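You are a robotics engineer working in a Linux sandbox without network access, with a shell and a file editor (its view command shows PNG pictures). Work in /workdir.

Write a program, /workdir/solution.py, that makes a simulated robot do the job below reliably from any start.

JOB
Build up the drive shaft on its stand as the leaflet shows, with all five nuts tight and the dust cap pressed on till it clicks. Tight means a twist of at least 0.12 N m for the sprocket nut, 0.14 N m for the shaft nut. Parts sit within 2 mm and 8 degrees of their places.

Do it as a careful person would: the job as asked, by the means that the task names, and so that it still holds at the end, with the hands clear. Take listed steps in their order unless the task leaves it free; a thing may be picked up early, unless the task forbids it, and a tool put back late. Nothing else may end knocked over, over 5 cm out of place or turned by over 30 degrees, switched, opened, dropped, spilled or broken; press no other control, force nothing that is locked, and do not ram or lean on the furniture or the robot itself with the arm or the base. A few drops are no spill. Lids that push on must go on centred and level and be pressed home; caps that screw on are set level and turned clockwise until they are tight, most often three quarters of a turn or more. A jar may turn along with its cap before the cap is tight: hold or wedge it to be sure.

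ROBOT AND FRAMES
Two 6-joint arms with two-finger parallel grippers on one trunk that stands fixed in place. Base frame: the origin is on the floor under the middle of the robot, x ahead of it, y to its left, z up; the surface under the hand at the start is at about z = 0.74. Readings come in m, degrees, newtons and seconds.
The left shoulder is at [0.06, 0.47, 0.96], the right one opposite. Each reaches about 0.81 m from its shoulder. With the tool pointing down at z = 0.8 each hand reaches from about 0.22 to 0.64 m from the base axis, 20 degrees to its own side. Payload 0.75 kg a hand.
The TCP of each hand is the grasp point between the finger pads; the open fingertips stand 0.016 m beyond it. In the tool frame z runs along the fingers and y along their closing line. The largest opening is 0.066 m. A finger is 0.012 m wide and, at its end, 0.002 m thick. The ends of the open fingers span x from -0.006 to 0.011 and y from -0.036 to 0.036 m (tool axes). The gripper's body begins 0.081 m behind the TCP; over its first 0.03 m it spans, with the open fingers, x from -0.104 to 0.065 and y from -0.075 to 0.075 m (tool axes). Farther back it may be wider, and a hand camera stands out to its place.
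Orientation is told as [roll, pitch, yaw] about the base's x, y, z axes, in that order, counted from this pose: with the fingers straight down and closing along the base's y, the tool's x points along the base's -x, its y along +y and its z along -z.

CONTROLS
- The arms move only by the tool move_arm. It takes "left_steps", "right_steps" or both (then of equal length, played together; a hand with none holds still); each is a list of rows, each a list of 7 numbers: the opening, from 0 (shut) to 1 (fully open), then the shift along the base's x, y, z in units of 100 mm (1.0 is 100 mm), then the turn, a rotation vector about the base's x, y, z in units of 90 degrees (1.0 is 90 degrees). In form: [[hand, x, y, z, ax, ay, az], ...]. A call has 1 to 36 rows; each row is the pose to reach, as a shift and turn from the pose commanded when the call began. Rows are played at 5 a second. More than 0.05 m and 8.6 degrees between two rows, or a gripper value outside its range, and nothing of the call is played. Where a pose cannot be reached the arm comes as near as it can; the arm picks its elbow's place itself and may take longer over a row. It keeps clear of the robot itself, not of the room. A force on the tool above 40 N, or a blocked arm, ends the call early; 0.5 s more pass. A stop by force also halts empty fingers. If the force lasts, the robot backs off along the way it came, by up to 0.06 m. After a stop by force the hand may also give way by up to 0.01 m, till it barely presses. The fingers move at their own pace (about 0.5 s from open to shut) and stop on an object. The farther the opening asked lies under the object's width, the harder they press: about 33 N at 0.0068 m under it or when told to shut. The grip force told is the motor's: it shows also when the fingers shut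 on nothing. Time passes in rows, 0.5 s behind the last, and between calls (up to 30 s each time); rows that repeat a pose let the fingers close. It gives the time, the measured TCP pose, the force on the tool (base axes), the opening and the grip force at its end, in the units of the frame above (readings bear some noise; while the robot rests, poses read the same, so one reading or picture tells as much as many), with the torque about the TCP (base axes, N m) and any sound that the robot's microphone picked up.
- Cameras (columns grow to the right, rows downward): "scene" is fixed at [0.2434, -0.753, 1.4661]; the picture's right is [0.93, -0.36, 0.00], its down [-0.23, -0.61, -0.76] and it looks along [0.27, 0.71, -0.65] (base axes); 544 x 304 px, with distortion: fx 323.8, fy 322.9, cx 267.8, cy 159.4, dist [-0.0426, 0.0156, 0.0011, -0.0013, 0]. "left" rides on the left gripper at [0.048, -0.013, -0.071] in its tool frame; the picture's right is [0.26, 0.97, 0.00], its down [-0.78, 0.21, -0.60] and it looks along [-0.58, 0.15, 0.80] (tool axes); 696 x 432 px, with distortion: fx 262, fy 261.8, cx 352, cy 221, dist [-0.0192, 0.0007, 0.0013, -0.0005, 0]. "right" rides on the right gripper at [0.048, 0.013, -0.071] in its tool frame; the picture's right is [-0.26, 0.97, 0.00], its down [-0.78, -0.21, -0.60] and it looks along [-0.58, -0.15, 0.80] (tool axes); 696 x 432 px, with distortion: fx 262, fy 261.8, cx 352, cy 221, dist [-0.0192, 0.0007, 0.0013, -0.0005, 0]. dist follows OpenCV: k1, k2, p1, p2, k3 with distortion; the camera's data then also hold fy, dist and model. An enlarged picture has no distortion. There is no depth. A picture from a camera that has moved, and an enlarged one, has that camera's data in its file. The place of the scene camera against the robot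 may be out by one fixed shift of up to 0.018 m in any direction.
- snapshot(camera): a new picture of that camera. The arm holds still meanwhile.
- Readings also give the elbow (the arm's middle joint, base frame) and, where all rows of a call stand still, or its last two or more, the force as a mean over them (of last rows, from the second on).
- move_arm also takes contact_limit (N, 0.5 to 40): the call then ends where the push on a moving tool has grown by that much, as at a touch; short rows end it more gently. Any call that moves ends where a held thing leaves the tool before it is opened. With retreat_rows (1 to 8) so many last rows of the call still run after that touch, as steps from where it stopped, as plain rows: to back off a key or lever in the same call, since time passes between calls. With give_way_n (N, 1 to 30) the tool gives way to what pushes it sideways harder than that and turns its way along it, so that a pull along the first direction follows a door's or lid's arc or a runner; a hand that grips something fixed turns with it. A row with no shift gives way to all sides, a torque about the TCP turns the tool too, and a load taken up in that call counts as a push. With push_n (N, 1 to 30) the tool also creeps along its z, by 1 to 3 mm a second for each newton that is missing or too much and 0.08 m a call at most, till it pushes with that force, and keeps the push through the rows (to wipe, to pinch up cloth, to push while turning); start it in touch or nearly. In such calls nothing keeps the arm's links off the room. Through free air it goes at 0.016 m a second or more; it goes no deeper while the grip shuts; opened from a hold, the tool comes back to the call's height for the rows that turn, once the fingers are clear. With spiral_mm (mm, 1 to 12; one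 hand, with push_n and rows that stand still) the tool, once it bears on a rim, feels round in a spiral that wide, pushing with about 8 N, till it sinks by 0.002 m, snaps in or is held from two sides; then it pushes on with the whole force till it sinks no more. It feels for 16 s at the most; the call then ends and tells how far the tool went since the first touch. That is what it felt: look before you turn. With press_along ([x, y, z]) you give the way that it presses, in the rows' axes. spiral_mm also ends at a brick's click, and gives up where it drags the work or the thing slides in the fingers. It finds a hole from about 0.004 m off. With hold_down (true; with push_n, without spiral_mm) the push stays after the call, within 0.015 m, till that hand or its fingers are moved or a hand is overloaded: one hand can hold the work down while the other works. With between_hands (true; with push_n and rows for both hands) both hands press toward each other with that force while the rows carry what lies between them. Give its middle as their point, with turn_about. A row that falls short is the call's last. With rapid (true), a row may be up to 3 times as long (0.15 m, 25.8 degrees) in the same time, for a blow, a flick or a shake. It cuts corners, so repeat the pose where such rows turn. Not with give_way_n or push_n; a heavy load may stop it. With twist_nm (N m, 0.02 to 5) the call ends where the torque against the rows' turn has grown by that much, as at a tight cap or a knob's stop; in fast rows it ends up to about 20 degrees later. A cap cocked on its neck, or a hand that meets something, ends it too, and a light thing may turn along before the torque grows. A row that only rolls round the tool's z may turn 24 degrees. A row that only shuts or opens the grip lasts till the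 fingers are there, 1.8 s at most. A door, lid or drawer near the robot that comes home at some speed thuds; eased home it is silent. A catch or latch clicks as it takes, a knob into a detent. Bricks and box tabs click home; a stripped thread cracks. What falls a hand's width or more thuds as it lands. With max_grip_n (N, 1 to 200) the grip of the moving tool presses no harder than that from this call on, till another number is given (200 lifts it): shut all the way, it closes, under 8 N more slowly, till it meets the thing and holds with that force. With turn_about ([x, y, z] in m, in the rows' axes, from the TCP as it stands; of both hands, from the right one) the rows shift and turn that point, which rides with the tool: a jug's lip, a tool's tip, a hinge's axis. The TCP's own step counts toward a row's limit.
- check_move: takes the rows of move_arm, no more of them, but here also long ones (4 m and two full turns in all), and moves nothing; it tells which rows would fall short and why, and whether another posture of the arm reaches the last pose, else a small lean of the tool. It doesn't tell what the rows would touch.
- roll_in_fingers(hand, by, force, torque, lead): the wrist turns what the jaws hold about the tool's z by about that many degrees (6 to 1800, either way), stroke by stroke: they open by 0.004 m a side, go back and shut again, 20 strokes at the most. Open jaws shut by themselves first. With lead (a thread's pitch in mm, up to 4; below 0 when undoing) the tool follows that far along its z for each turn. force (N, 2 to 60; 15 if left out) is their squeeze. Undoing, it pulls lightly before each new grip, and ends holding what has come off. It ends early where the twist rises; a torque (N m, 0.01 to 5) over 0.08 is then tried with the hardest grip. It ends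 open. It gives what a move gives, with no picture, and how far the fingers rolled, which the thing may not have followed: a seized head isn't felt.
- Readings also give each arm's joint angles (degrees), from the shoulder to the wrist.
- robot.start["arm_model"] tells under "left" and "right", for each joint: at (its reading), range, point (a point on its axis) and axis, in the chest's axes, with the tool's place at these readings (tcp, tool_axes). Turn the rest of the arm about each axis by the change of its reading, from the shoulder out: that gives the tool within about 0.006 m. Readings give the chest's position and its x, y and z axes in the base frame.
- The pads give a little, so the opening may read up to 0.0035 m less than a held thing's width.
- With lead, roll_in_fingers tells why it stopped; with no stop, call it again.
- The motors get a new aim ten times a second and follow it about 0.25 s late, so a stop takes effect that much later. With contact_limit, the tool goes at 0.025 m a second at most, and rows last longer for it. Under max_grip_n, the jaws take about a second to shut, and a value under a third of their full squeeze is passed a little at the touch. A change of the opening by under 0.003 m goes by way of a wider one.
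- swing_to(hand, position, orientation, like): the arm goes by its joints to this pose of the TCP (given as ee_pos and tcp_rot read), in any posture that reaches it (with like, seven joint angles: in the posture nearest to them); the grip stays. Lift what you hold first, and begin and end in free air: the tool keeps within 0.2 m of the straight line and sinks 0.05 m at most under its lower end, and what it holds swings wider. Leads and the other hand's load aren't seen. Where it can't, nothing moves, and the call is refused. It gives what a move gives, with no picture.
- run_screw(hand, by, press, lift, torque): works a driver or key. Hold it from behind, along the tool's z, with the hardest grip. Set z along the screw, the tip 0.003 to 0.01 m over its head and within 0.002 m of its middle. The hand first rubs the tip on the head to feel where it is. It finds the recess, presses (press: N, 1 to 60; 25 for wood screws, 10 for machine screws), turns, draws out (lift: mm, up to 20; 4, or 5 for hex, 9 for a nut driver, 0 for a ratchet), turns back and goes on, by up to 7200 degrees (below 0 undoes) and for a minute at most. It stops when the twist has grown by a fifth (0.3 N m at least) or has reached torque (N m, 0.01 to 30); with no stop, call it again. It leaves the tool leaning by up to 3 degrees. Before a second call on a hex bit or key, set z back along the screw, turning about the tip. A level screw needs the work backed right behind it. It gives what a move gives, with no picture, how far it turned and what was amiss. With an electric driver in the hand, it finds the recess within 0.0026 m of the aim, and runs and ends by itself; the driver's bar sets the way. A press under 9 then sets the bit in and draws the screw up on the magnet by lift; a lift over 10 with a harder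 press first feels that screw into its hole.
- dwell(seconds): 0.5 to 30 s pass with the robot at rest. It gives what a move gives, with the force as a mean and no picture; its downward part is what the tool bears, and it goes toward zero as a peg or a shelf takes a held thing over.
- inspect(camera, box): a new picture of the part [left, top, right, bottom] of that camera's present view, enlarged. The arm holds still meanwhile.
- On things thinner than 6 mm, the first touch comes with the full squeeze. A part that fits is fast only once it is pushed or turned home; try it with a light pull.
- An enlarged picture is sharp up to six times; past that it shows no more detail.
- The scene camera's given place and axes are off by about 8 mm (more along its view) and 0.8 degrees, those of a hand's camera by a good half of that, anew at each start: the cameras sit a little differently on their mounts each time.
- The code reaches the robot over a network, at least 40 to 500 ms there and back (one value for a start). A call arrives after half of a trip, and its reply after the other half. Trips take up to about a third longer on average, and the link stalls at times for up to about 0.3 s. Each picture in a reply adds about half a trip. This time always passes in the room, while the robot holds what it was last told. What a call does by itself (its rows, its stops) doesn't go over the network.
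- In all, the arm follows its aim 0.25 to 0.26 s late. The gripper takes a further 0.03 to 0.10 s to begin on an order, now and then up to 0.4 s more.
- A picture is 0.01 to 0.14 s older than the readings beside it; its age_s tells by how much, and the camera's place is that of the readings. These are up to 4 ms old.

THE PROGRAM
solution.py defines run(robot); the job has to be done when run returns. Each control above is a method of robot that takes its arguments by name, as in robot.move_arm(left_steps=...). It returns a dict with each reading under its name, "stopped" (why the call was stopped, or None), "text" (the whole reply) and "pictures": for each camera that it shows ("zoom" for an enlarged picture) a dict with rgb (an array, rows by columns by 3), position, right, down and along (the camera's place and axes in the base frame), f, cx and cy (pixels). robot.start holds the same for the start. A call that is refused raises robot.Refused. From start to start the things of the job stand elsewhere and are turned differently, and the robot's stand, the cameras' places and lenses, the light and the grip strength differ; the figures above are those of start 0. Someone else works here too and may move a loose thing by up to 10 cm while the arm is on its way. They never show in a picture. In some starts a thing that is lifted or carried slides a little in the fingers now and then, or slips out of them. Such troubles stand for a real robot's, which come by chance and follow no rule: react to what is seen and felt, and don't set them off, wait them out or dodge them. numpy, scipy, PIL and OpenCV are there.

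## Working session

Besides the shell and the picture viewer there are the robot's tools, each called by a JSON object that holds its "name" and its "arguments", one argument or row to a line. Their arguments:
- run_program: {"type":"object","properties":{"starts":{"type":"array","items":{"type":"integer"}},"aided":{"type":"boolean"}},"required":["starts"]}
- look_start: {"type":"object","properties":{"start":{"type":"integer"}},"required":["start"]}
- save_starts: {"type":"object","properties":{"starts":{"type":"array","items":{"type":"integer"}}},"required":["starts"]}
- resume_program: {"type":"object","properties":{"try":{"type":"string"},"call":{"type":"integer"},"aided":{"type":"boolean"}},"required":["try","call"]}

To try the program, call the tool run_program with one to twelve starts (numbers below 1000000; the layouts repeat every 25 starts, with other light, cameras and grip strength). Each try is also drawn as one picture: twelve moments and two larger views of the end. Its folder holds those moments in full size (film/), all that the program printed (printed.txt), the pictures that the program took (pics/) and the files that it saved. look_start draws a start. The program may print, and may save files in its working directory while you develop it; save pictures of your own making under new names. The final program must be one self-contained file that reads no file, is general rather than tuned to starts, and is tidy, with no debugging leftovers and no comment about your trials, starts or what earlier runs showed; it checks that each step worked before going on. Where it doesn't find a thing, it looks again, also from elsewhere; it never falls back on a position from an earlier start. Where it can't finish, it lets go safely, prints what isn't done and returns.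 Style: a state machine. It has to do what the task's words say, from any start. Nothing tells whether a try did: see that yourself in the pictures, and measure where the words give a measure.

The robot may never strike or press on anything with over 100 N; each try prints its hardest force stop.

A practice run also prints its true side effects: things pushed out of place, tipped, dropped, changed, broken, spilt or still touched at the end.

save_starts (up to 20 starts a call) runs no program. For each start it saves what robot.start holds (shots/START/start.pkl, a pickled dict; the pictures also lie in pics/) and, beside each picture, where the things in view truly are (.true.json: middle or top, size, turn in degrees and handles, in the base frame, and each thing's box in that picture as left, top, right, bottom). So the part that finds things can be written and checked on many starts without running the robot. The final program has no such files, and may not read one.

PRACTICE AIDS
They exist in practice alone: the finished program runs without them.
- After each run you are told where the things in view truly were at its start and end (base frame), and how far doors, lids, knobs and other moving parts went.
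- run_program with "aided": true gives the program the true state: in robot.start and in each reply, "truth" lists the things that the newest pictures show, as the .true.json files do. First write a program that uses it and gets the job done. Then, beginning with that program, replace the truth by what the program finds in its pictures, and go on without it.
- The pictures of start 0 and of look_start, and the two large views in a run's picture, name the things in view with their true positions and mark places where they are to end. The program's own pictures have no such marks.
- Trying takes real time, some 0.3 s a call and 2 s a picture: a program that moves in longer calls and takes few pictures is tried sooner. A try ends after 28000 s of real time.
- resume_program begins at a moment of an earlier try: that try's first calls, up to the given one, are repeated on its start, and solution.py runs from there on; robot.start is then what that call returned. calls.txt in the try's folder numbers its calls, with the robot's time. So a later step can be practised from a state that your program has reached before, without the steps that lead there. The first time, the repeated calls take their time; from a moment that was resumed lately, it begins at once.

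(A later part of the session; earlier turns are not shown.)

```bash
cd /workdir; cat src/h_space.py src/i_cell.py
```

```text
# ----------------------------------------------------------------------------
# Keeping clear: points on the robot against boxes and drums in the room
# ----------------------------------------------------------------------------

def box(low, high, T=np.eye(4)):
    """An obstacle: its pose, and its radius and half widths."""
    low, high = np.array(low, float), np.array(high, float)
    return T @ pose(None, (low + high) / 2), np.r_[9.0, (high - low) / 2]


def rod(a, b, radius):
    return pose(swing(UP, unit(b - a)), (a + b) / 2), np.array([radius] * 3 + [norm(b - a) / 2 + radius / 2])


def obstacles_of(shape, T):
    return [(T @ place, size) for place, size in shape.hulls]


def skin(low, high, step):
    """Points over the faces of a box."""
    grid = np.array(list(itertools.product(*(np.linspace(a, b, math.ceil((b - a) / step) + 1)
                                             for a, b in zip(low, high)))))
    return grid[((grid == low) | (grid == high)).any(1)]


def skin_of(shape):
    """Points on a shape's outer rims."""
    points = []
    for place, (radius, _, _, half) in shape.hulls:
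        count = max(6, round(radius / (1.5 * MM)))
        points += [place[:3, 3] + [*at, z] for at in around(radius, count) for z in (-half, half)]
    return np.array(points)


RAIL = np.array([[-32, -78, -118], [27, 78, -78]]) * MM
CAMERA = np.array([[25, -32, -108], [66, 32, -82]]) * MM
MOTOR = np.array([[-44, -26, -240], [27, 26, -110]]) * MM
BRACKET = np.array([[-112, -26, -152], [-40, 26, -106]]) * MM


def hand_skin():
    bracket = skin(*BRACKET, 13 * MM)
    bracket = bracket[bracket[:, 2] == BRACKET[1, 2]] - np.outer(
        bracket[bracket[:, 2] == BRACKET[1, 2], 0] - BRACKET[0, 0], [0, 0, 0.33])
    return np.vstack([skin(*RAIL, 20 * MM), skin(*CAMERA, 16 * MM), skin(*MOTOR, 27 * MM),
                      bracket, bracket - [0, 0, 0.02], bracket[bracket[:, 0] < -0.09] - [0, 0, 0.045]])


def finger_skin():
    points = []
    for back in (0, 3, 6, 10, 15, 21, 28, 36, 45, 55, 66, 78):
        wide = min(back, 66)
        across = np.linspace(-5 - 0.365 * wide, 5 + 0.19 * back, 4 if back < 40 else 5)
        points += [[x, y, -back] for x in across for y in (0.1 * back, 1.6 + 0.44 * back)]
    return np.array(points) * MM


HAND_SKIN, FINGER_SKIN = hand_skin(), finger_skin()


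def fingers_skin(gap):
    one = FINGER_SKIN + [0, gap / 2, 0]
    return np.vstack([one, one * [1, -1, 1]])


def forearm_skin(hand, q):
    _, (_, _, elbow, wrist, _, _), _ = chain(hand, q)
    across = swing(UP, unit(wrist - elbow))
    ring = np.array([[*at, 0] for at in around(0.035, 6)]) @ across.T
    return (np.linspace(wrist, elbow, 9)[:, None] + ring).reshape(-1, 3)


def arm_obstacles(arm, q=None):
    q = arm.q if q is None else q
    T, (_, base, elbow, wrist, _, _) = arm.model.hand_at(q), chain(arm.hand, q + arm.model.zeros)[1]
    wide = arm.gap / 2
    return [rod(base, elbow, 0.05), rod(elbow, wrist, 0.04), *(box(*part, T) for part in (RAIL, CAMERA, MOTOR, BRACKET)),
            box([-0.03, -wide - 0.036, -0.08], [0.02, wide + 0.036, -0.035], T),
            box([-0.018, -wide - 0.017, -0.035], [0.012, wide + 0.017, 0], T)]


class Space:
    def __init__(self, obstacles):
        self.back = np.array([inv(T) for T, _ in obstacles])
        self.size = np.array([size for _, size in obstacles])

    def distances(self, points, which=slice(None)):
        back, size = self.back[which], self.size[which, None]
        local = np.abs(points @ back[:, :3, :3].transpose(0, 2, 1) + back[:, None, :3, 3])
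        flat = np.maximum(np.hypot(local[..., 0], local[..., 1]) - size[..., 0],
                          (local[..., :2] - size[..., 1:3]).max(-1))
        tall = local[..., 2] - size[..., 3]
        return np.where((flat > 0) & (tall > 0), np.hypot(flat, tall), np.maximum(flat, tall))

    def clearance(self, points, enough=0.05):
        """The least distance from these points to an obstacle, told up to enough."""
        middle = (points.min(0) + points.max(0)) / 2
        near = self.distances(middle[None])[:, 0] < norm(points.max(0) - middle) + enough
        return min(float(self.distances(points, near).min()), enough) if near.any() else enough

    def room(self, arm, q, gap, load=None, enough=0.05):
        """The clearance of the arm at q: that of the fingers with their load, and that of the rest."""
        T = arm.model.hand_at(q)
        tips = fingers_skin(gap) if load is None else np.vstack([fingers_skin(gap), load])
        rest = min(self.clearance(carry(T, HAND_SKIN), enough),
                   self.clearance(forearm_skin(arm.hand, q + arm.model.zeros), enough))
        return self.clearance(carry(T, tips), enough), rest


def find_way(space, arm, goal, load=None, margin=0.025):
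    """Joint angles to pass through on the way to goal, with the arm clear all along; None if none are found."""
    def room(q):
        return min(space.room(arm, q, arm.gap, load, margin))

    ends = [(arm.model.hand_at(q), room(q)) for q in (arm.q, goal)]

    def clear(a, b):
        size = difference(arm.model.hand_at(b), arm.model.hand_at(a))
        count = math.ceil(max(norm(size[:3]) + 0.2 * norm(size[3:]), 0.4 * np.abs(b - a).max()) / 0.018) + 1
        for share in sorted((np.arange(count) + 1) / count, key=lambda share: abs(share - 0.5)):
            q = a + share * (b - a)
            place = arm.model.hand_at(q)[:3, 3]
            if room(q) < min(margin, *(min(0.7 * had, had - 1e-3) + 0.15 * norm(place - T[:3, 3]) for T, had in ends)):
                return False
        return True

    def exits(T):
        inward = unit((shoulder(arm.hand) - T[:3, 3]) * [1, 1, 0])
        ways = [UP, unit(UP + inward), -T[:3, 2], unit(0.3 * UP - T[:3, 2] * [1, 1, 0])]
        return [arm.model.easy_joints(shifted(T, length * way)) for length in (0.06, 0.13, 0.21) for way in ways]

    lofty = [np.array([q[0], lift * DEG, 105 * DEG, *q[3:]]) for q in (arm.q, goal) for lift in (-15, 10)]
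    stops = [arm.q, goal] + [q for q in exits(ends[0][0]) + exits(ends[1][0]) + lofty if q is not None]
    lengths = np.abs((np.array(stops)[:, None] - stops) * [1.5, 1.5, 1.2, 0.6, 0.6, 0.5]).max(2) + 0.12
    checked = set()
    while True:
        before = dijkstra(lengths, indices=1, return_predecessors=True)[1]
        if before[0] < 0:
            return None
        way = [0]
        while way[-1] != 1:
            way.append(before[way[-1]])
        for a, b in zip(way, way[1:]):
            if (a, b) not in checked and not clear(stops[a], stops[b]):
                lengths[a, b] = lengths[b, a] = np.inf
                break
            checked.add((a, b))
        else:
            return [stops[k] for k in way[1:]]


# ----------------------------------------------------------------------------
# What is known of the workplace, and moving about in it
# ----------------------------------------------------------------------------

class Kind:
    """A sort of part. Fingers take it across width, with their ends above floor (mm).

    period is the turn after which it looks the same (None if round); faces says that
    the fingers need flats, reversible that either end may be up.
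    """

    def __init__(self, name, shape, width, floor, period=None, faces=False, reversible=False):
        self.name, self.shape, self.width, self.floor = name, shape, width * MM, floor * MM
        self.period, self.faces, self.reversible = period and period * DEG, faces, reversible
        self.skin = skin_of(shape)
        self.height, self.radius = self.skin[:, 2].max(), np.hypot(*self.skin[:, :2].T).max()


BEARING = Kind("ball bearing", bearing_shape(), 40, 0, reversible=True)
SHORT_SPACER = Kind("short spacer", ring_shape(12.5, 12, 8.8, 0.5, 0.8), 25, 0, reversible=True)
LONG_SPACER = Kind("long spacer", ring_shape(12.5, 22, 8.8, 0.5, 0.8), 25, 5, reversible=True)
DISC_HUB = Kind("red disc hub", hub_shape(37, 31, 3, 13.5, 1.2), 28, 7.5, 180)
DISC = Kind("brake disc", disc_shape(), 46, 3, 90)
CLAMP = Kind("clamp plate", clamp_shape(), 25.6, 2.5)
SPROCKET_HUB = Kind("blue sprocket hub", hub_shape(47, 38, 4, 21, 1), 28, 7.5, 180)
SPROCKET = Kind("chain sprocket", sprocket_shape(), 46, 3, 90)
SPROCKET_NUT = Kind("sprocket nut", nut_shape(17.3, 25, 4.4, 4.6), 17.3, 11, 60, faces=True)
WASHER = Kind("shaft washer", ring_shape(17, 3, 6.4, 0.4, 0), 34, -4, reversible=True)
SHAFT_NUT = Kind("shaft nut", nut_shape(19, 10, 6.4), 19, -0.5, 60, faces=True, reversible=True)
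CAP = Kind("dust cap", cap_shape(), 28, 6)

BOARD = np.array([[-0.21, -0.36, -0.011], [0.13, 0.36, 0.0]])
STICK, STICKS = stick_shape(), [pose(None, [-0.16, y, 0]) for y in (-0.181, -0.159)]
GAUGING = [(-65, 30, 0.21, 0, 0), (-80, 15, 0.32, -10, 20), (-50, 45, 0.28, -60, 0),
           (-25, 30, 0.33, 60, 15), (-5, 20, 0.21, -10, 15)]


class Part:
    def __init__(self, kind, T):
        self.kind, self.T, self.mounted = kind, T, False

    @property
    def centre(self):
        return carry(self.T, self.kind.height / 2 * UP)


class Cell:
    def __init__(self, robot):
        self.robot = robot
        self.arms = {hand: Arm(robot, hand) for hand in SIDES}
        self.stand = Stand(self.arms)
        self.board, self.parts = None, []

    def other(self, arm):
        return next(other for other in self.arms.values() if other is not arm)

    def fixtures(self):
        stand, board = self.stand.T, self.board
        leaflet = board @ pose(turn_y(15 * DEG), [0.183, 0, TABLE_TOP - MAT_TOP])
        return [box([-1, -2, 0], [2, 2, TABLE_TOP]), box([-1, -1, 0], [0.19, 1, 0.84]), box(*BOARD, board),
                box([0, -0.33, 0], [0.2, 0.28, 0.35], leaflet),
                *(rod(shoulder(hand) - 0.2 * UP, shoulder(hand), 0.09) for hand in SIDES),
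                *(obstacles_of(STICK, board @ T)[0] for T in STICKS),
                *obstacles_of(PLATE, stand), *obstacles_of(SHAFT, stand)]

    def space(self, arm=None, without=None):
        """The obstacles: the fixtures, the parts but one, and the arm that is not this one."""
        obstacles = self.fixtures() + (arm_obstacles(self.other(arm)) if arm else [])
        for part in self.parts:
            if part is not without and not any(each.held is part for each in self.arms.values()):
                obstacles += obstacles_of(part.kind.shape, part.T)
        return Space(obstacles)

    def scenery(self, without=None):
        """The stand and the parts at rest as bodies that only hide others."""
        rest = Frame(np.eye(4))
        bodies = [Body(body.shape, rest, body.T, False, 0.7 * MM) for body in self.stand.bodies()]
        return bodies + [Body(part.kind.shape, rest, part.T, False, 0.7 * MM) for part in self.parts
                         if part is not without and not any(each.held is part for each in self.arms.values())]

    def travel(self, arm, T, gap=None):
        goal = arm.joints_for(T)
        load = carry(arm.hold, arm.held.kind.skin) if arm.held else None
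        self.park(self.other(arm))
        way = find_way(self.space(arm), arm, goal, load)
        if way is None:
            raise Trouble(f"no clear way for the {arm.hand} arm")
        if gap is not None:
            arm.opening = min(gap / FULL_OPENING, 1.0)
        stopped = arm.follow(arm.sweep(way))
        if stopped:
            raise Trouble(f"the {arm.hand} arm was stopped on its way: {stopped}")

    def parked(self, arm):
        return norm(arm.T[:3, 3] - own_side(arm, *PARKING)[:3, 3]) < 0.04

    def park(self, arm):
        if not self.parked(arm):
            way = find_way(self.space(arm), arm, arm.joints_for(own_side(arm, *PARKING)))
            if way is None or arm.follow(arm.sweep(way)):
                raise Trouble(f"the {arm.hand} arm cannot draw back")


PARKING = (0.27, 0.56, 1.05, 10, 0)


def own_side(arm, x, y, z, azimuth, lean):
    """A pose given for the left hand (angles in degrees), mirrored for the right one."""
    side = SIDES[arm.hand]
    return hand_pose([x, y * side, z], azimuth * side * DEG, lean * DEG)


def calibrate(cell):
    """Finds the stand and measures the errors of both arms on it."""
    stand = cell.stand
    for arm in cell.arms.values():
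        arm.follow(arm.sweep([arm.joints_for(own_side(arm, *PARKING))]))
        arm.measure_mount()
    for arm in cell.arms.values():
        side = SIDES[arm.hand]
        arm.follow(arm.sweep([arm.joints_for(own_side(arm, 0.30, 0.10, 1.0, -20, 0))]))
        view = arm.look()
        stand.sight(view, 25 * MM, pose(None, spot_plate(view)))
        cell.board = stand.T
        for k, (azimuth, dip, distance, roll, raised) in enumerate(GAUGING):
            cell.travel(arm, viewing_pose(arm, stand.point(0.07), azimuth * side * DEG, dip * DEG, distance,
                                          roll * side * DEG, raised * DEG))
            stand.sight(arm.look(stand.point(0.07), 0.125), 20 * MM if k < 2 else 8 * MM)
        cell.park(arm)
    cell.board = stand.T
```

```bash
cd /workdir; cat src/j_plan.py src/k_hands.py src/l_survey.py
```

```text
# ----------------------------------------------------------------------------
# Choosing how to take a part and how to put it in its place
# ----------------------------------------------------------------------------

SHAFT_TIP = 176.2 * MM
APPROACH, HOVER = 35 * MM, 20 * MM
SPARE = 5.5 * MM
OVER = pose(turn([math.pi, 0, 0]))


def grip_pose(floor, azimuth, lean):
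    """The hand's pose in a part's frame: the pads lie along the part's wall and end just above floor."""
    T = hand_pose([0, 0, 0], azimuth, lean) @ pose(None, [-2.2 * MM * math.sin(lean), 0, 0])
    return shifted(T, (floor + 1.8 * MM + 5 * MM * abs(math.sin(lean)) - T[2, 3]) * UP)


def drawn_back(T, by=APPROACH):
    """The hand raised within the plane between its fingers."""
    return shifted(T, by * unit(UP - T[:3, 1] * T[2, 1]))


def withdrawn(T, by=APPROACH):
    return shifted(T, by * unit(UP - 2 * T[:3, 2]))


def turned_over(kind, T):
    return T @ shifted(OVER, kind.height * UP)


def strain(q):
    """How awkward a posture is: a stretched elbow, a straight wrist or joints near their stops."""
    return (max(0, 58 * DEG - q[2]) / (20 * DEG)) ** 2 + (max(0, 35 * DEG - q[4]) / (15 * DEG)) ** 2 \
        + (q[3] / (135 * DEG)) ** 4 + (q[5] / (155 * DEG)) ** 4


def strain_along(arm, poses):
    """The worst strain over poses that the arm passes in one go; None if it cannot."""
    joints = []
    for T in poses:
        joints.append(arm.model.easy_joints(T))
        if joints[-1] is None or np.abs(joints[-1] - joints[max(len(joints) - 2, 0)]).max() > 50 * DEG:
            return None
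    return max(strain(q) for q in joints)


def crowding(space, arm, T, gaps):
    """A cost for how near the hand at T comes to things; None if it comes too near."""
    tips = space.clearance(carry(T, np.vstack([fingers_skin(gap) for gap in gaps])), 4 * MM)
    if tips < 1.2 * MM:
        return None
    rest = space.room(arm, arm.joints_for(T), gaps[0], enough=20 * MM)[1]
    return None if rest < 8 * MM else 0.6 * (1 - rest / (20 * MM)) + 0.3 * max(0, 1 - tips / (1.7 * MM))


class Take:
    """One way to take a part, which is thought to stand at T."""

    def __init__(self, arm, kind, T, azimuth, lean, lift, width, cost):
        self.arm, self.T, self.azimuth, self.lean, self.width, self.cost = arm, T, azimuth, lean, width, cost
        self.grip = grip_pose(kind.floor + lift, azimuth, lean)
        self.firm = width == kind.width
        self.gaps = (width + 2 * SPARE, width + 6 * MM)


def takes(cell, part, arms=None):
    """The ways to take a part that the arms can reach, the easiest first."""
    kind, found = part.kind, []
    lying = abs(part.T[2, 2]) < 0.4
    ends = [part.T, turned_over(kind, part.T)]
    ends = [T for T in ends[:1 + kind.reversible] if T[2, 2] > -0.4] or ends[:1]
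    turns = [(a, kind.width) for a in range(30, 390, 60 if kind.faces else 10)]
    if kind.faces and lying:
        turns += [(a, kind.width / math.cos(30 * DEG)) for a in range(0, 360, 60)]
    leans = range(-90, 91, 5) if lying else range(-50, 51, 5)
    for T, (azimuth, width), lean in itertools.product(ends, turns, leans):
        grip = T @ grip_pose(kind.floor, azimuth * DEG, lean * DEG)
        if grip[2, 2] > -0.6 or abs(grip[2, 1]) > 0.6:
            continue
        for arm in arms or cell.arms.values():
            cost = strain_along(arm, [grip, drawn_back(grip)])
            if cost is not None:
                cost += 2 * grip[2, 1] ** 2 + (lean / 55) ** 4 + 1.5 * (lean < 0)
                found += [Take(arm, kind, T, azimuth * DEG, lean * DEG, lift * MM, width, cost + 0.5 * lift)
                          for lift in ((0, 2) if kind.height > 11 * MM else (0,))]
    return sorted(found, key=lambda take: take.cost)


def take_cost(space, take):
    T = take.T @ take.grip
    costs = []
    for hand in (T, drawn_back(T, 8 * MM), drawn_back(T, 20 * MM), drawn_back(T)):
        costs.append(crowding(space, take.arm, hand, take.gaps))
        if costs[-1] is None:
            return None
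    return take.cost + max(costs)


class Seat:
    """Where a part is put: its pose there, and the turn after which it fits again (None: any turn).

    entry is the height of the tip that it goes over, twist the clockwise turn that it gets there.
    """

    def __init__(self, T, period, entry, twist=0.0):
        self.T, self.period, self.entry, self.twist = T, period and period * DEG, entry, twist

    def options(self, azimuth):
        """The part's possible poses on the seat, for a hand that holds it at this azimuth."""
        if self.period:
            return [self.T @ pose(turn_z(spin)) for spin in np.arange(0, 2 * math.pi - 0.01, self.period)]
        return [pose(turn_z(facing * DEG - azimuth), self.T[:3, 3]) for facing in range(-100, 101, 10)]


class Fitting:
    """Finds the best way onto a seat for a grip, and remembers what it has tried."""

    def __init__(self, cell, part, seat):
        self.seat, self.known = seat, {}
        self.space = cell.space(without=part)

    def best(self, arm, grip, width):
        """The cost, the part's pose on the seat and how far above the seat it has to be let go."""
        found = []
        for T in self.seat.options(heading(grip[:, 1]) - math.pi / 2):
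            hand = T @ grip
            key = (arm.hand, *np.round(hand[:3, :3] * 60).ravel(), round(hand[2, 3] / MM))
                self.known[key] = self.judge(arm, hand, width)
            if self.known[key]:
                found.append((self.known[key][0], T, self.known[key][1]))
        return min(found, key=lambda option: option[0], default=None)

    def judge(self, arm, hand, width):
        rise = self.seat.entry - self.seat.T[2, 3] + HOVER
        ends = [hand] + [turned_about(hand, self.seat.T[:3, 3], -self.seat.twist * UP)] * bool(self.seat.twist)
        cost = strain_along(arm, [shifted(hand, share * rise * UP) for share in (1, 0.67, 0.33)]
                            + ends + [withdrawn(ends[-1])])
        if cost is None:
            return None
        for short in np.array([0, 1.5, 3, 4.5, 8, 13, 20, 28]) * MM:
            near = [crowding(self.space, arm, shifted(T, short * UP), (width + 7 * MM, width)) for T in ends]
            if None not in near and short < 0.4 * rise:
                return cost + max(near) + short / (10 * MM), short
        return None


def direct_plan(cell, part, fitting):
    """The best way to take a part from where it is straight to its seat: cost and take, or None."""
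    space, options = cell.space(), []
    for take in takes(cell, part):
        onto = take.firm and abs(take.lean) < 52 * DEG and fitting.best(take.arm, take.grip, take.width)
        if onto:
            options.append((take.cost + onto[0], take))
    best = None
    for bound, take in sorted(options, key=lambda option: option[0])[:150]:
        if best and bound >= best[0]:
            break
        cost = take_cost(space, take)
        if cost is not None and (best is None or bound - take.cost + cost < best[0]):
            best = (bound - take.cost + cost, take)
    return best


def free_spots(cell, part):
    """Places on the mat with room for the part and the fingers, the handiest first."""
    things = [each for each in cell.parts if each is not part and not each.mounted]
    spots, radius = [], part.kind.radius
    for x, y in itertools.product(np.arange(-0.18, 0.06, 0.02), np.arange(-0.32, 0.33, 0.02)):
        spot = carry(cell.stand.T, [x, y, 0])
        room = min([max(abs(x) - 0.06, abs(y) - 0.075)]
                   + [norm((each.centre - spot)[:2]) - each.kind.radius for each in things]) - radius
        if room > 0.02 and x - radius > BOARD[0, 0] + 0.005 and abs(y) + radius < BOARD[1, 1] - 0.005:
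            reach = min(norm((spot - shoulder(hand))[:2]) for hand in SIDES)
            spots.append((abs(reach - 0.54) / 0.05 + max(0, 0.06 - room) / 0.02 + max(0, -0.13 - x) / 0.05, spot))
    chosen = []
    for _, spot in sorted(spots, key=lambda each: each[0]):
        if all(norm(spot - other) > 0.07 for other in chosen):
            chosen.append(spot)
    return chosen[:8]


def staging_poses(cell, part, take, upright):
    """Poses on the mat in which this take can leave the part: cost and pose, the easiest first."""
    space, found = cell.space(without=part), []
    R = np.eye(3) if upright else swing(take.T[:3, 2], unit(take.T[:3, 2] * [1, 1, 0])) @ take.T[:3, :3]
    rest = pose(R, -R @ (part.kind.height / 2 * UP) * [1, 1, 0] - (part.kind.skin @ R[2]).min() * UP)
    for rank, spot in enumerate(free_spots(cell, part)):
        for spin in range(0, 360, 15):
            T = pose(turn_z(spin * DEG), spot) @ rest
            hand = T @ take.grip
            cost = strain_along(take.arm, [hand, drawn_back(hand)]) if hand[2, 2] < -0.6 else None
            near = cost is not None and crowding(space, take.arm, hand, take.gaps)
            if near is not None and near is not False:
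                found.append((cost + near + 0.15 * rank, T))
    return sorted(found, key=lambda option: option[0])


def staged_plan(cell, part, fitting, depth=1):
    """A way to set the part down on the mat so that it can go on from there: cost, take and pose, or None."""
    space, was, usable = cell.space(), part.T, []
    for take in takes(cell, part):
        cost = take_cost(space, take) if len(usable) < 40 else None
        if cost is not None:
            usable.append((cost, take))
    usable.sort(key=lambda option: option[0])
    try:
        for upright in (True, False)[:1 + (depth > 0 and abs(was[2, 2]) < 0.4)]:
            tried, best = 0, None
            for cost, take in [option for option in usable if not upright or abs(option[1].lean) < 52 * DEG][:8]:
                part.T = was
                for more, T in staging_poses(cell, part, take, upright)[:12:3]:
                    part.T, tried = T, tried + 1
                    onward = direct_plan(cell, part, fitting) if upright else staged_plan(cell, part, fitting, 0)
                    if onward and (best is None or cost + more + onward[0] < best[0]):
                        best = (cost + more + onward[0], take, T)
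                    if best and (tried >= 4 or not upright):
                        return best
            if best:
                return best
    finally:
        part.T = was
    return None


# ----------------------------------------------------------------------------
# Taking, holding and letting go
# ----------------------------------------------------------------------------

def fit_part(cell, part, views, shift, tilt, spin=None):
    """Fits a part at rest to these views; returns its pose and how well the pictures bear it out."""
    kind = part.kind
    middle = pose(None, kind.height / 2 * UP)
    frame = Frame(part.T @ middle, shift, tilt, spin)
    body = Body(kind.shape, frame, inv(middle))
    bodies = [body, *cell.scenery(without=part), *(finger for view in views[-1:] for finger in view.fingers)]
    fit(views, bodies, np.geomspace(max(2 * shift, 1.5 * MM), 0.6 * MM, 6))
    return unspun(kind, body.T, part.T), agreement(views, body, bodies)[0]


def unspun(kind, T, like):
    """A round part's pose with as little turn about its own axis as can be, against like."""
    return T if kind.period else pose(swing(like[:3, 2], T[:3, 2]) @ like[:3, :3], T[:3, 3])


def measure_hold(cell, arm, shift=1.5 * MM, tilt=4 * DEG):
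    """Looks how the held part sits in the fingers; returns how well the picture bears it out."""
    kind = arm.held.kind
    middle = pose(None, kind.height / 2 * UP)
    view = arm.look(carry(arm.T @ arm.hold, middle[:3, 3]), kind.radius + 8 * MM)
    frame = Frame(arm.T @ arm.hold @ middle, shift, tilt)
    body = Body(kind.shape, frame, inv(middle))
    bodies = [body, *view.fingers]
    fit([view], bodies, np.geomspace(2 * shift, 0.5 * MM, 6))
    arm.hold = unspun(kind, inv(arm.T) @ body.T, arm.hold)
    if 'draw' in globals(): draw('hold%d' % arm.robot.n, view, bodies)
    return agreement([view], body, bodies)[0]


def pick(cell, part, take):
    arm, kind = take.arm, part.kind
    part.T = take.T
    cell.travel(arm, drawn_back(part.T @ take.grip), take.gaps[0])
    view = arm.look(part.centre, kind.radius + 12 * MM)
    T, score = fit_part(cell, part, [view], 2.5 * MM, 5 * DEG)
    print(' seen', difference(T, part.T) * U, round(score, 2))
    part.T = T
    draw('pre%d' % arm.robot.n, view, [Body(kind.shape, Frame(T)), *view.fingers])
    goal = part.T @ take.grip
    arm.move(drawn_back(goal, 1 * MM), 0.012); e = difference(goal, arm.T) * U
    n = arm.robot.n
    arm.settle(goal, (1.2, 2.5, 1.2)); print('  ', e[:3], (difference(goal, arm.T) * U)[:3], arm.robot.n - n)
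    arm.set_gap(take.width - 12 * MM)
    print(' gap', arm.gap, arm.squeeze, difference(goal, arm.T) * U)
    arm.held, arm.hold = part, inv(take.grip)
    arm.move(drawn_back(goal), 0.012)
    score = measure_hold(cell, arm)
    print(' hold', difference(inv(arm.hold), take.grip) * U, round(score, 2), arm.gap)


# ----------------------------------------------------------------------------
# Looking over the table
# ----------------------------------------------------------------------------

SURVEY_RADIUS = 0.11


def table_spots(cell, middle=None, radius=None):
    """Points over the table where a part may lie, all or those near a middle."""
    spots = carry(cell.board, list(itertools.product(np.arange(-0.24, 0.17, 0.025), np.arange(-0.4, 0.41, 0.025), [0.005])))
    local = np.abs(carry(inv(cell.stand.T), spots))
    spots = spots[(local[:, 0] > 0.07) | (local[:, 1] > 0.085)]
    return spots if middle is None else spots[np.linalg.norm((spots - middle)[:, :2], axis=1) < radius]


def lookouts(cell, spots, twist):
    """Poses from which a hand's camera can look at the spots: arm, pose, target and the spots shown."""
    space, scenery, targets, found = cell.space(), cell.scenery(), [], []
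    for spot in sorted(spots, key=lambda spot: norm(spot - spots.mean(0))):
        if all(norm(spot - target) > 0.09 for target in targets):
            targets.append(spot)
    for arm, target, dip, swung in itertools.product(cell.arms.values(), targets, (55, 72), (-25, 25)):
        azimuth = heading(target - shoulder(arm.hand)) + swung * DEG + twist
        T = viewing_pose(arm, target, azimuth, dip * DEG, 0.33, 0, 22 * DEG)
        q = arm.model.easy_joints(T)
        if q is not None and min(space.room(arm, q, FULL_OPENING)) > 0.035:
            wide, box = arm.window(T, target, SURVEY_RADIUS)
            pixels, eye = wide.project(spots), wide.T[:3, 3]
            border = 0.025 * wide.scale_at(target)
            shown = ((pixels > box[:2] + border) & (pixels < box[2:] - border)).all(1)
            for shift in 0.015 * np.array([[1, 0, 0], [-0.5, 0.87, 0], [-0.5, -0.87, 0]]):
                shown[shown] = in_sight(spots[shown] + shift, eye, scenery + arm.fingers(wide.frame, gap=FULL_OPENING))
            found.append((arm, T, target, shown))
    return found


def survey(cell, spots, twist=0.0):
    """Pictures that show each of the spots twice, as far as that can be done."""
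    options, need, chosen, views = lookouts(cell, spots, twist), np.full(len(spots), 1.0), [], []
    while options and len(chosen) < 14:
        best = max(range(len(options)), key=lambda k: need[options[k][3]].sum())
        if len(chosen) > 1 and need[options[best][3]].sum() < 3.5:
            break
        chosen.append(options.pop(best))
        need[chosen[-1][3]] = np.where(need[chosen[-1][3]] == 1, 0.3, 0)
    for arm in sorted(cell.arms.values(), key=cell.parked):
        mine = [option for option in chosen if option[0] is arm]
        while mine:
            nearest = min(range(len(mine)), key=lambda k: np.abs(arm.joints_for(mine[k][1]) - arm.q).max())
            _, T, target, _ = mine.pop(nearest)
            cell.travel(arm, T, FULL_OPENING)
            views.append(arm.look(target, SURVEY_RADIUS))
    return views
```

```bash
cd /workdir; cat dev/lab.py dev/truthparts.py dev/m7.py dev/x16.py dev/tools.py dev/t9.py dev/mk.sh
```

```text
import pickle, time, os
np.set_printoptions(precision=2,suppress=True,linewidth=170)
U=np.array([1e3,1e3,1e3,57.3,57.3,57.3])
class Spy:
    def __init__(s,robot,n=0): s.r=robot; s.n=n; s.start=robot.start; s.Refused=robot.Refused; s.truth=robot.start.get('truth'); s.last=robot.start; s.sounds=[]
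    def __getattr__(s,name):
        def call(**k):
            r=getattr(s.r,name)(**k); s.n+=1; s.last=r; s.truth=r.get('truth',s.truth)
            for key in r:
                if not key.startswith(('left_','right_','chest','left joints','right joints','stopped','text','time_s','truth','pictures','arm_model')) and 'cx and cy' not in key: print('   [%d] %s: %s'%(s.n,key,r[key]))
            for line in r['text'].split('\n'):
                if line and not line.startswith(('left_','right_','chest','left joints','right joints','stopped','time_s')) and 'cx and cy' not in line: print('   [%d] > %s'%(s.n,line[:200]))
            if r.get('stopped'): print('   [%d] stopped: %s'%(s.n,r['stopped']))
            return r
        return call
ARM_KEYS='mount first_picture aim lead way opening q gap squeeze force torque hold'.split()
def save(cell,tag):
    d=dict(n=cell.robot.n,stand=cell.stand.T,board=cell.board,true_stand=getattr(cell,'true_stand',None),parts=[(p.kind.name,p.T,p.mounted) for p in cell.parts],
           arms={h:({k:getattr(a,k) for k in ARM_KEYS},a.model.errors,a.held and cell.parts.index(a.held)) for h,a in cell.arms.items()},
           sightings=[(a.hand,*r) for a,*r in cell.stand.sightings])
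    pickle.dump(d,open(tag+'.pkl','wb')); print('saved',tag,'at call',cell.robot.n)
def restore(robot,path):
    d=pickle.load(open(path,'rb')); c=Cell.__new__(Cell); c.robot=robot and Spy(robot,d['n']); c.arms={}
    c.parts=[Part(KINDS[n],T) for n,T,m in d['parts']]
    for p,(n,T,m) in zip(c.parts,d['parts']): p.mounted=m
    for h,(keys,err,held) in d['arms'].items():
        a=c.arms[h]=Arm.__new__(Arm); a.__dict__.update(keys); a.robot=c.robot; a.hand=h; a.model=ArmModel(h,err); a.told_mount=nominal_mount(h); a.held=None if held is None else c.parts[held]
    c.stand=Stand(c.arms); c.stand.T=d['stand']; c.board=d.get('board',d['stand']); c.true_stand=d['true_stand']; c.stand.sightings=[(c.arms[h],*r) for h,*r in d['sightings']]
    return c
def draw(name,view,bodies):
    im=view.rgb.copy(); cols=[(255,0,255),(0,255,255),(255,255,0),(0,255,0)]
    for k,b in enumerate([b for b in bodies if b.matched]):
        for p in visible_edges(view,b,bodies)[1]: cv2.circle(im,tuple(int(round(x*16)) for x in p),14,cols[k%4],-1,cv2.LINE_AA,4)
    cv2.imwrite('o_%s.png'%name,im[...,::-1])
def true_of(cell,name):
    return [(((np.array(t['centre'])-cell.true_stand)*1e3).round().astype(int).tolist(),t['yaw'],t['tilt']) for t in (cell.robot.truth['things'] if isinstance(cell.robot.truth,dict) else cell.robot.truth) if t['name']==name]
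def things_of(robot):
    t=robot.truth; return (t['things'] if isinstance(t,dict) else t) or []
def pack(v,**k):
    p={x:y for x,y in v.picture.items() if x!='rgb'}
    return dict(hand=v.arm.hand,q=v.q,T=v.frame.T,mount=v.offset,gap=v.arm.gap,pic=p,png=cv2.imencode('.png',v.rgb)[1],**k)
def unpack(cell,d):
    a=cell.arms[d['hand']]; p=dict(d['pic'],rgb=cv2.imdecode(d['png'],1)); v=View(p,Frame(d['T']),d['mount']); v.arm,v.q,v.fingers,v.picture=a,d['q'],a.fingers(v.frame,gap=d['gap']),p; return v
KINDS={k.name:k for k in (BEARING,SHORT_SPACER,LONG_SPACER,DISC_HUB,DISC,CLAMP,SPROCKET_HUB,SPROCKET,SPROCKET_NUT,WASHER,SHAFT_NUT,CAP)}
def part_from_truth(t,true_stand,ST):
    k=KINDS[t['name']]; c=np.array(t['centre'])-true_stand; y=(t['yaw']+(90 if 'hub' in t['name'] or 'nut' in t['name'] else 0))*DEG; R=turn_z(y)
    if t['tilt']>3:
        out=np.array([-1.,0,0]) if c[0]<-.205 else np.array([1.,0,0]) if c[0]>.125 and abs(c[1])<.355 else np.array([0,np.sign(c[1]),0])
        R=turn(np.cross(UP,out)*t['tilt']*DEG)@R if t['tilt']<80 else turn(np.cross(UP,out)*math.pi/2)
    T=pose(R,c-R@(k.height/2*UP))
    if t['tilt']<=3: T[2,3]=.008 if k is WASHER else 0 if t['foot_top_z'][0]>.745 else -.011
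    return Part(k,ST@T)
def parts_from_truth(things,ST):
    w=[t for t in things if 'washer' in t['name']][0]['centre']; s=np.array([w[0]+.16,w[1]+.17,.751])
    return [part_from_truth(t,s,ST) for t in things],s
STACK=[(BEARING,28,None),(SHORT_SPACER,40,None),(DISC_HUB,52,180),(DISC,59,90),(CLAMP,74,None),(LONG_SPACER,86,None),(BEARING,108,None),(SHORT_SPACER,120,None),(SPROCKET_HUB,132,180),(SPROCKET,139,90),(WASHER,155.1,None),(SHAFT_NUT,158.1,None),(CAP,157,None)]
def mount(cell,arm,part,F,width):
    grip=inv(arm.hold); cost,T,short=F.best(arm,grip,width); goal=T@grip; rise=F.seat.entry-T[2,3]
    print(' mount',round(cost,2),short,(arm.joints_for(goal)/DEG).round())
    cell.travel(arm,shifted(goal,(rise+.02)*UP)); top=shifted(goal,(rise+.004)*UP); arm.move(top,.012,within=(1.2,1.2,2.5)); print('  top',difference(top,arm.T)*U,arm.force)
    goal=T@inv(arm.hold)
    for h in (rise-.014,rise-.032,short):
        if h<short: continue
        g=shifted(goal,h*UP); arm.move(g,.006,learn=False); print('  down',round(h*1e3),(difference(g,arm.T)*U)[:3],arm.force)
    arm.set_gap(width+.007); arm.held=None; part.T=T; part.mounted=True; print('  open',difference(g,arm.T)*U)
    arm.move(withdrawn(g),.012); v=arm.look(part.centre,part.kind.radius+.015); T2,sc=fit_part(cell,part,[v],.001,2*DEG); print(' rests',difference(T2,T)*U,round(sc,2),true_of(cell,part.kind.name))
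    draw('rest%d'%arm.robot.n,v,[Body(part.kind.shape,Frame(T2))]+v.fingers+cell.scenery(part))
def set_down(cell,arm,part,T,width):
    goal=T@inv(arm.hold); cell.travel(arm,drawn_back(goal)); arm.move(shifted(goal,.002*UP),.012); arm.move(goal,learn=False); print('  set',(difference(goal,arm.T)*U)[:3])
    arm.set_gap(width+2*SPARE); part.T=arm.T@arm.hold; arm.held=None; arm.move(drawn_back(goal),.012)
    part.T=T; v=arm.look(part.centre,part.kind.radius+.012); part.T,sc=fit_part(cell,part,[v],.002,2*DEG); print(' rests',difference(part.T,T)*U,round(sc,2))
def do(cell,p,seat,mounter=mount):
    for n in range(3):
        F=Fitting(cell,p,seat); d=direct_plan(cell,p,F)
        if d is None and not all(cell.parked(a) for a in cell.arms.values()):
            for a in cell.arms.values(): cell.park(a)
            F=Fitting(cell,p,seat); d=direct_plan(cell,p,F)
        if d: break
        c,take,T=staged_plan(cell,p,F); print('stage',p.kind.name,round(c,2),take.arm.hand,round(take.lean/DEG),T[:3,3]); pick(cell,p,take); set_down(cell,take.arm,p,T,take.width)
    c,take=d; print(p.kind.name,round(c,2),take.arm.hand,round(take.lean/DEG))
    if not cell.parked(cell.other(take.arm)): cell.park(cell.other(take.arm)); F=Fitting(cell,p,seat)
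    pick(cell,p,take); mounter(cell,take.arm,p,F,take.width)
def run(robot):
    robot=Spy(robot); cell=Cell(robot); first=things_of(robot); log=[]; seen={}
    look=Arm.look
    def spied(self,*a):
        v=look(self,*a); log.append(pack(v,truth=things_of(robot),tag=cell.tag,n=robot.n)); return v
    Arm.look=spied; cell.tag='cal'
    calibrate(cell); del log[:]; cell.true_stand=parts_from_truth(first,cell.stand.T)[1]; save(cell,'cal'); cell.tag='survey'
    try:
        survey(cell,table_spots(cell))
        things=[]
        for t in first+[t for d in log for t in d['truth']]:
            if t['name'] in KINDS and not any(u['name']==t['name'] and norm(np.subtract(u['centre'],t['centre']))<.012 for u in things): things.append(t)
        print(len(things),'things',(cell.stand.T[:3,3]-cell.true_stand)*1e3)
        cell.parts=parts_from_truth(things,cell.stand.T)[0]; save(cell,'survey'); space=cell.space(); plan=[]
        for k,p in enumerate(cell.parts):
            good=[t for t in takes(cell,p) if abs(p.T[2,2])<.4 or t.lean>=(20+10*(k%3))*DEG]
            take=next((t for t in good[:200] if take_cost(space,t) is not None),None)
            if take: plan.append((take.arm.hand,p.centre[1],k,take))
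            else: print('no take',p.kind.name,p.centre)
        for _,_,k,take in sorted(plan,key=lambda x:x[:3]):
            p=cell.parts[k]; cell.tag=k
            try: cell.travel(take.arm,drawn_back(take.T@take.grip),take.gaps[0]); take.arm.look(p.centre,p.kind.radius+.012)
            except Trouble as e: print(p.kind.name,e)
            now=[t for t in things_of(robot) if t['name']==p.kind.name]; d=min([norm(np.subtract(t['centre'],things[k]['centre'])) for t in now]+[9])
            if d>.003: print('moved',p.kind.name,things[k]['centre'],[(t['centre'],t['tilt']) for t in now],robot.n)
    finally:
        pickle.dump((log,things),open('log.pkl','wb'))
import json,glob,os,pickle,sys
from PIL import Image
def load_src(ns,pat='/workdir/src/[a-y]_*.py'):
    for f in sorted(glob.glob(pat)):
        exec(compile(open(f).read(),f,'exec'),ns)
load_src(globals())
np.set_printoptions(precision=3,suppress=True,linewidth=170)
def pic(path):
    if not path.endswith('.png'): path=glob.glob(path+'*.png')[0]
    d=json.load(open(path[:-4]+'.json')); d['rgb']=np.array(Image.open(path).convert('RGB')); return d
def camT(d):
    R=np.array([d['right'],d['down'],d['along']],float).T
    u,_,v=np.linalg.svd(R); return pose(u@v,d['position'])
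def overlay(view,bodies,sc=2,crop=None,pad=25):
    im=cv2.resize(view.rgb,None,fx=sc,fy=sc,interpolation=cv2.INTER_CUBIC); allp=[]
    cols=[(255,0,255),(0,255,255),(255,255,0),(0,255,0),(255,128,0)]
    for k,b in enumerate([b for b in bodies if b.matched]):
        P,px,n,_=visible_edges(view,b,bodies); allp.append(px)
        for p in px: cv2.circle(im,tuple(int(round(x)) for x in ((p+0.5)*sc-0.5)*16),12,cols[k%5],-1,cv2.LINE_AA,4)
    if crop:
        A=np.vstack(allp)
        if len(A):
            lo=np.maximum(A.min(0)-pad,0)*sc; hi=(A.max(0)+pad)*sc
            im=im[int(lo[1]):int(hi[1]),int(lo[0]):int(hi[0])]
    return im
def sheet(ims,out='/tmp/m.png',W=1800,labels=None):
    x=y=rh=0;pos=[];w=0
    for i in ims:
        if x+i.shape[1]>W and x>0: x=0;y+=rh;rh=0
        pos.append((x,y)); x+=i.shape[1]; rh=max(rh,i.shape[0]); w=max(w,x)
    M=np.zeros((y+rh,w,3),np.uint8)
    for k,(i,(x,y)) in enumerate(zip(ims,pos)):
        M[y:y+i.shape[0],x:x+i.shape[1]]=i
        if labels: cv2.putText(M,str(labels[k]),(x+3,y+14),0,0.45,(255,255,0),1,cv2.LINE_AA)
    Image.fromarray(M).save(out)
class FakeArm(Arm):
    def __init__(s,h,errors=None): s.hand=h; s.model=ArmModel(h) if errors is None else ArmModel(h,errors); s.gap=.066; s.mount=s.told_mount=nominal_mount(h); s.q=np.array([0,0,1.4,0,1.5,0])
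def mkview(a,q,mount,gap,p):
    a.q=q; a.gap=gap; a.mount=mount; v=View(p,Frame(a.T),mount); v.arm,v.q,v.fingers,v.picture=a,q,a.fingers(v.frame),p; return v
exec(open('/workdir/dev/tools.py').read()); exec(open('/workdir/dev/truthparts.py').read())
import time
def shot_truth(s):
    T={}
    for c in ('scene','left','right'):
        for t in json.load(open(f'/workdir/shots/{s}/pics/000_{c}.true.json'))['things']: T[(t['name'],tuple(t['centre']))]=t
    return list(T.values())
def fake_cell(s):
    c=Cell.__new__(Cell); c.arms={h:FakeArm(h) for h in SIDES}; c.stand=Stand(c.arms)
    _,st=parts_from_truth(shot_truth(s),np.eye(4)); c.board=c.stand.T=pose(None,st); c.parts,_=parts_from_truth(shot_truth(s),c.stand.T)
    for a in c.arms.values(): a.held=None; a.q=a.joints_for(own_side(a,*PARKING))
    return c
if __name__=='__main__':
 for s in map(int,sys.argv[1:]):
  c=fake_cell(s); print('start',s,c.stand.T[:3,3])
  steps=[(k,c.stand.T@pose(None,[0,0,z*MM]),per,SHAFT_TIP) for k,z,per in STACK]
  steps[10:10]=[(SPROCKET_NUT,c.stand.T@pose(None,np.r_[at,142]*MM),None,.154) for at in around(38,4)]
  for k,T,per,entry in steps:
    P=[p for p in c.parts if p.kind is k and not p.mounted]
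    if not P: continue
    p=P[0]; t=time.time(); seat=Seat(T,per,MAT_TOP+entry); F=Fitting(c,p,seat); d=direct_plan(c,p,F); msg=''
    for n in range(2):
      if d is None or d[0]>4:
        st=staged_plan(c,p,F)
        if st is None: msg+=' NO STAGING'; break
        if d and d[0]<st[0]+1: break
        msg+=f' staged({st[0]:.1f},{st[1].arm.hand},lean {st[1].lean/DEG:.0f},{st[2][:3,3].round(2)},up {st[2][2,2]:.0f}; direct {d and round(d[0],1)})'; p.T=st[2]; d=direct_plan(c,p,F)
    if d:
        tk=d[1]; o=F.best(tk.arm,tk.grip,tk.width); H=o[1]@tk.grip; p.T=o[1]
        msg+=f' cost {d[0]:.1f} {tk.arm.hand} lean {tk.lean/DEG:.0f} facing {(heading(H[:,1])-math.pi/2)/DEG:.0f} short {o[2]*1e3:.0f} q {(tk.arm.joints_for(H)/DEG).round()[2:]}'
    else: p.T=T; msg+=' FAIL'
    p.mounted=True; print(f'  {k.name[:14]:14s}{time.time()-t:4.1f}s'+msg)
#!/bin/sh
# dev/mk.sh [extra files]: concatenate production modules and extras into solution.py
cd /workdir; if [ $# -gt 0 ]; then cat src/[a-y]_*.py "$@" > solution.py; else cat src/[a-z]_*.py > solution.py; fi; python3 -m py_compile solution.py
```

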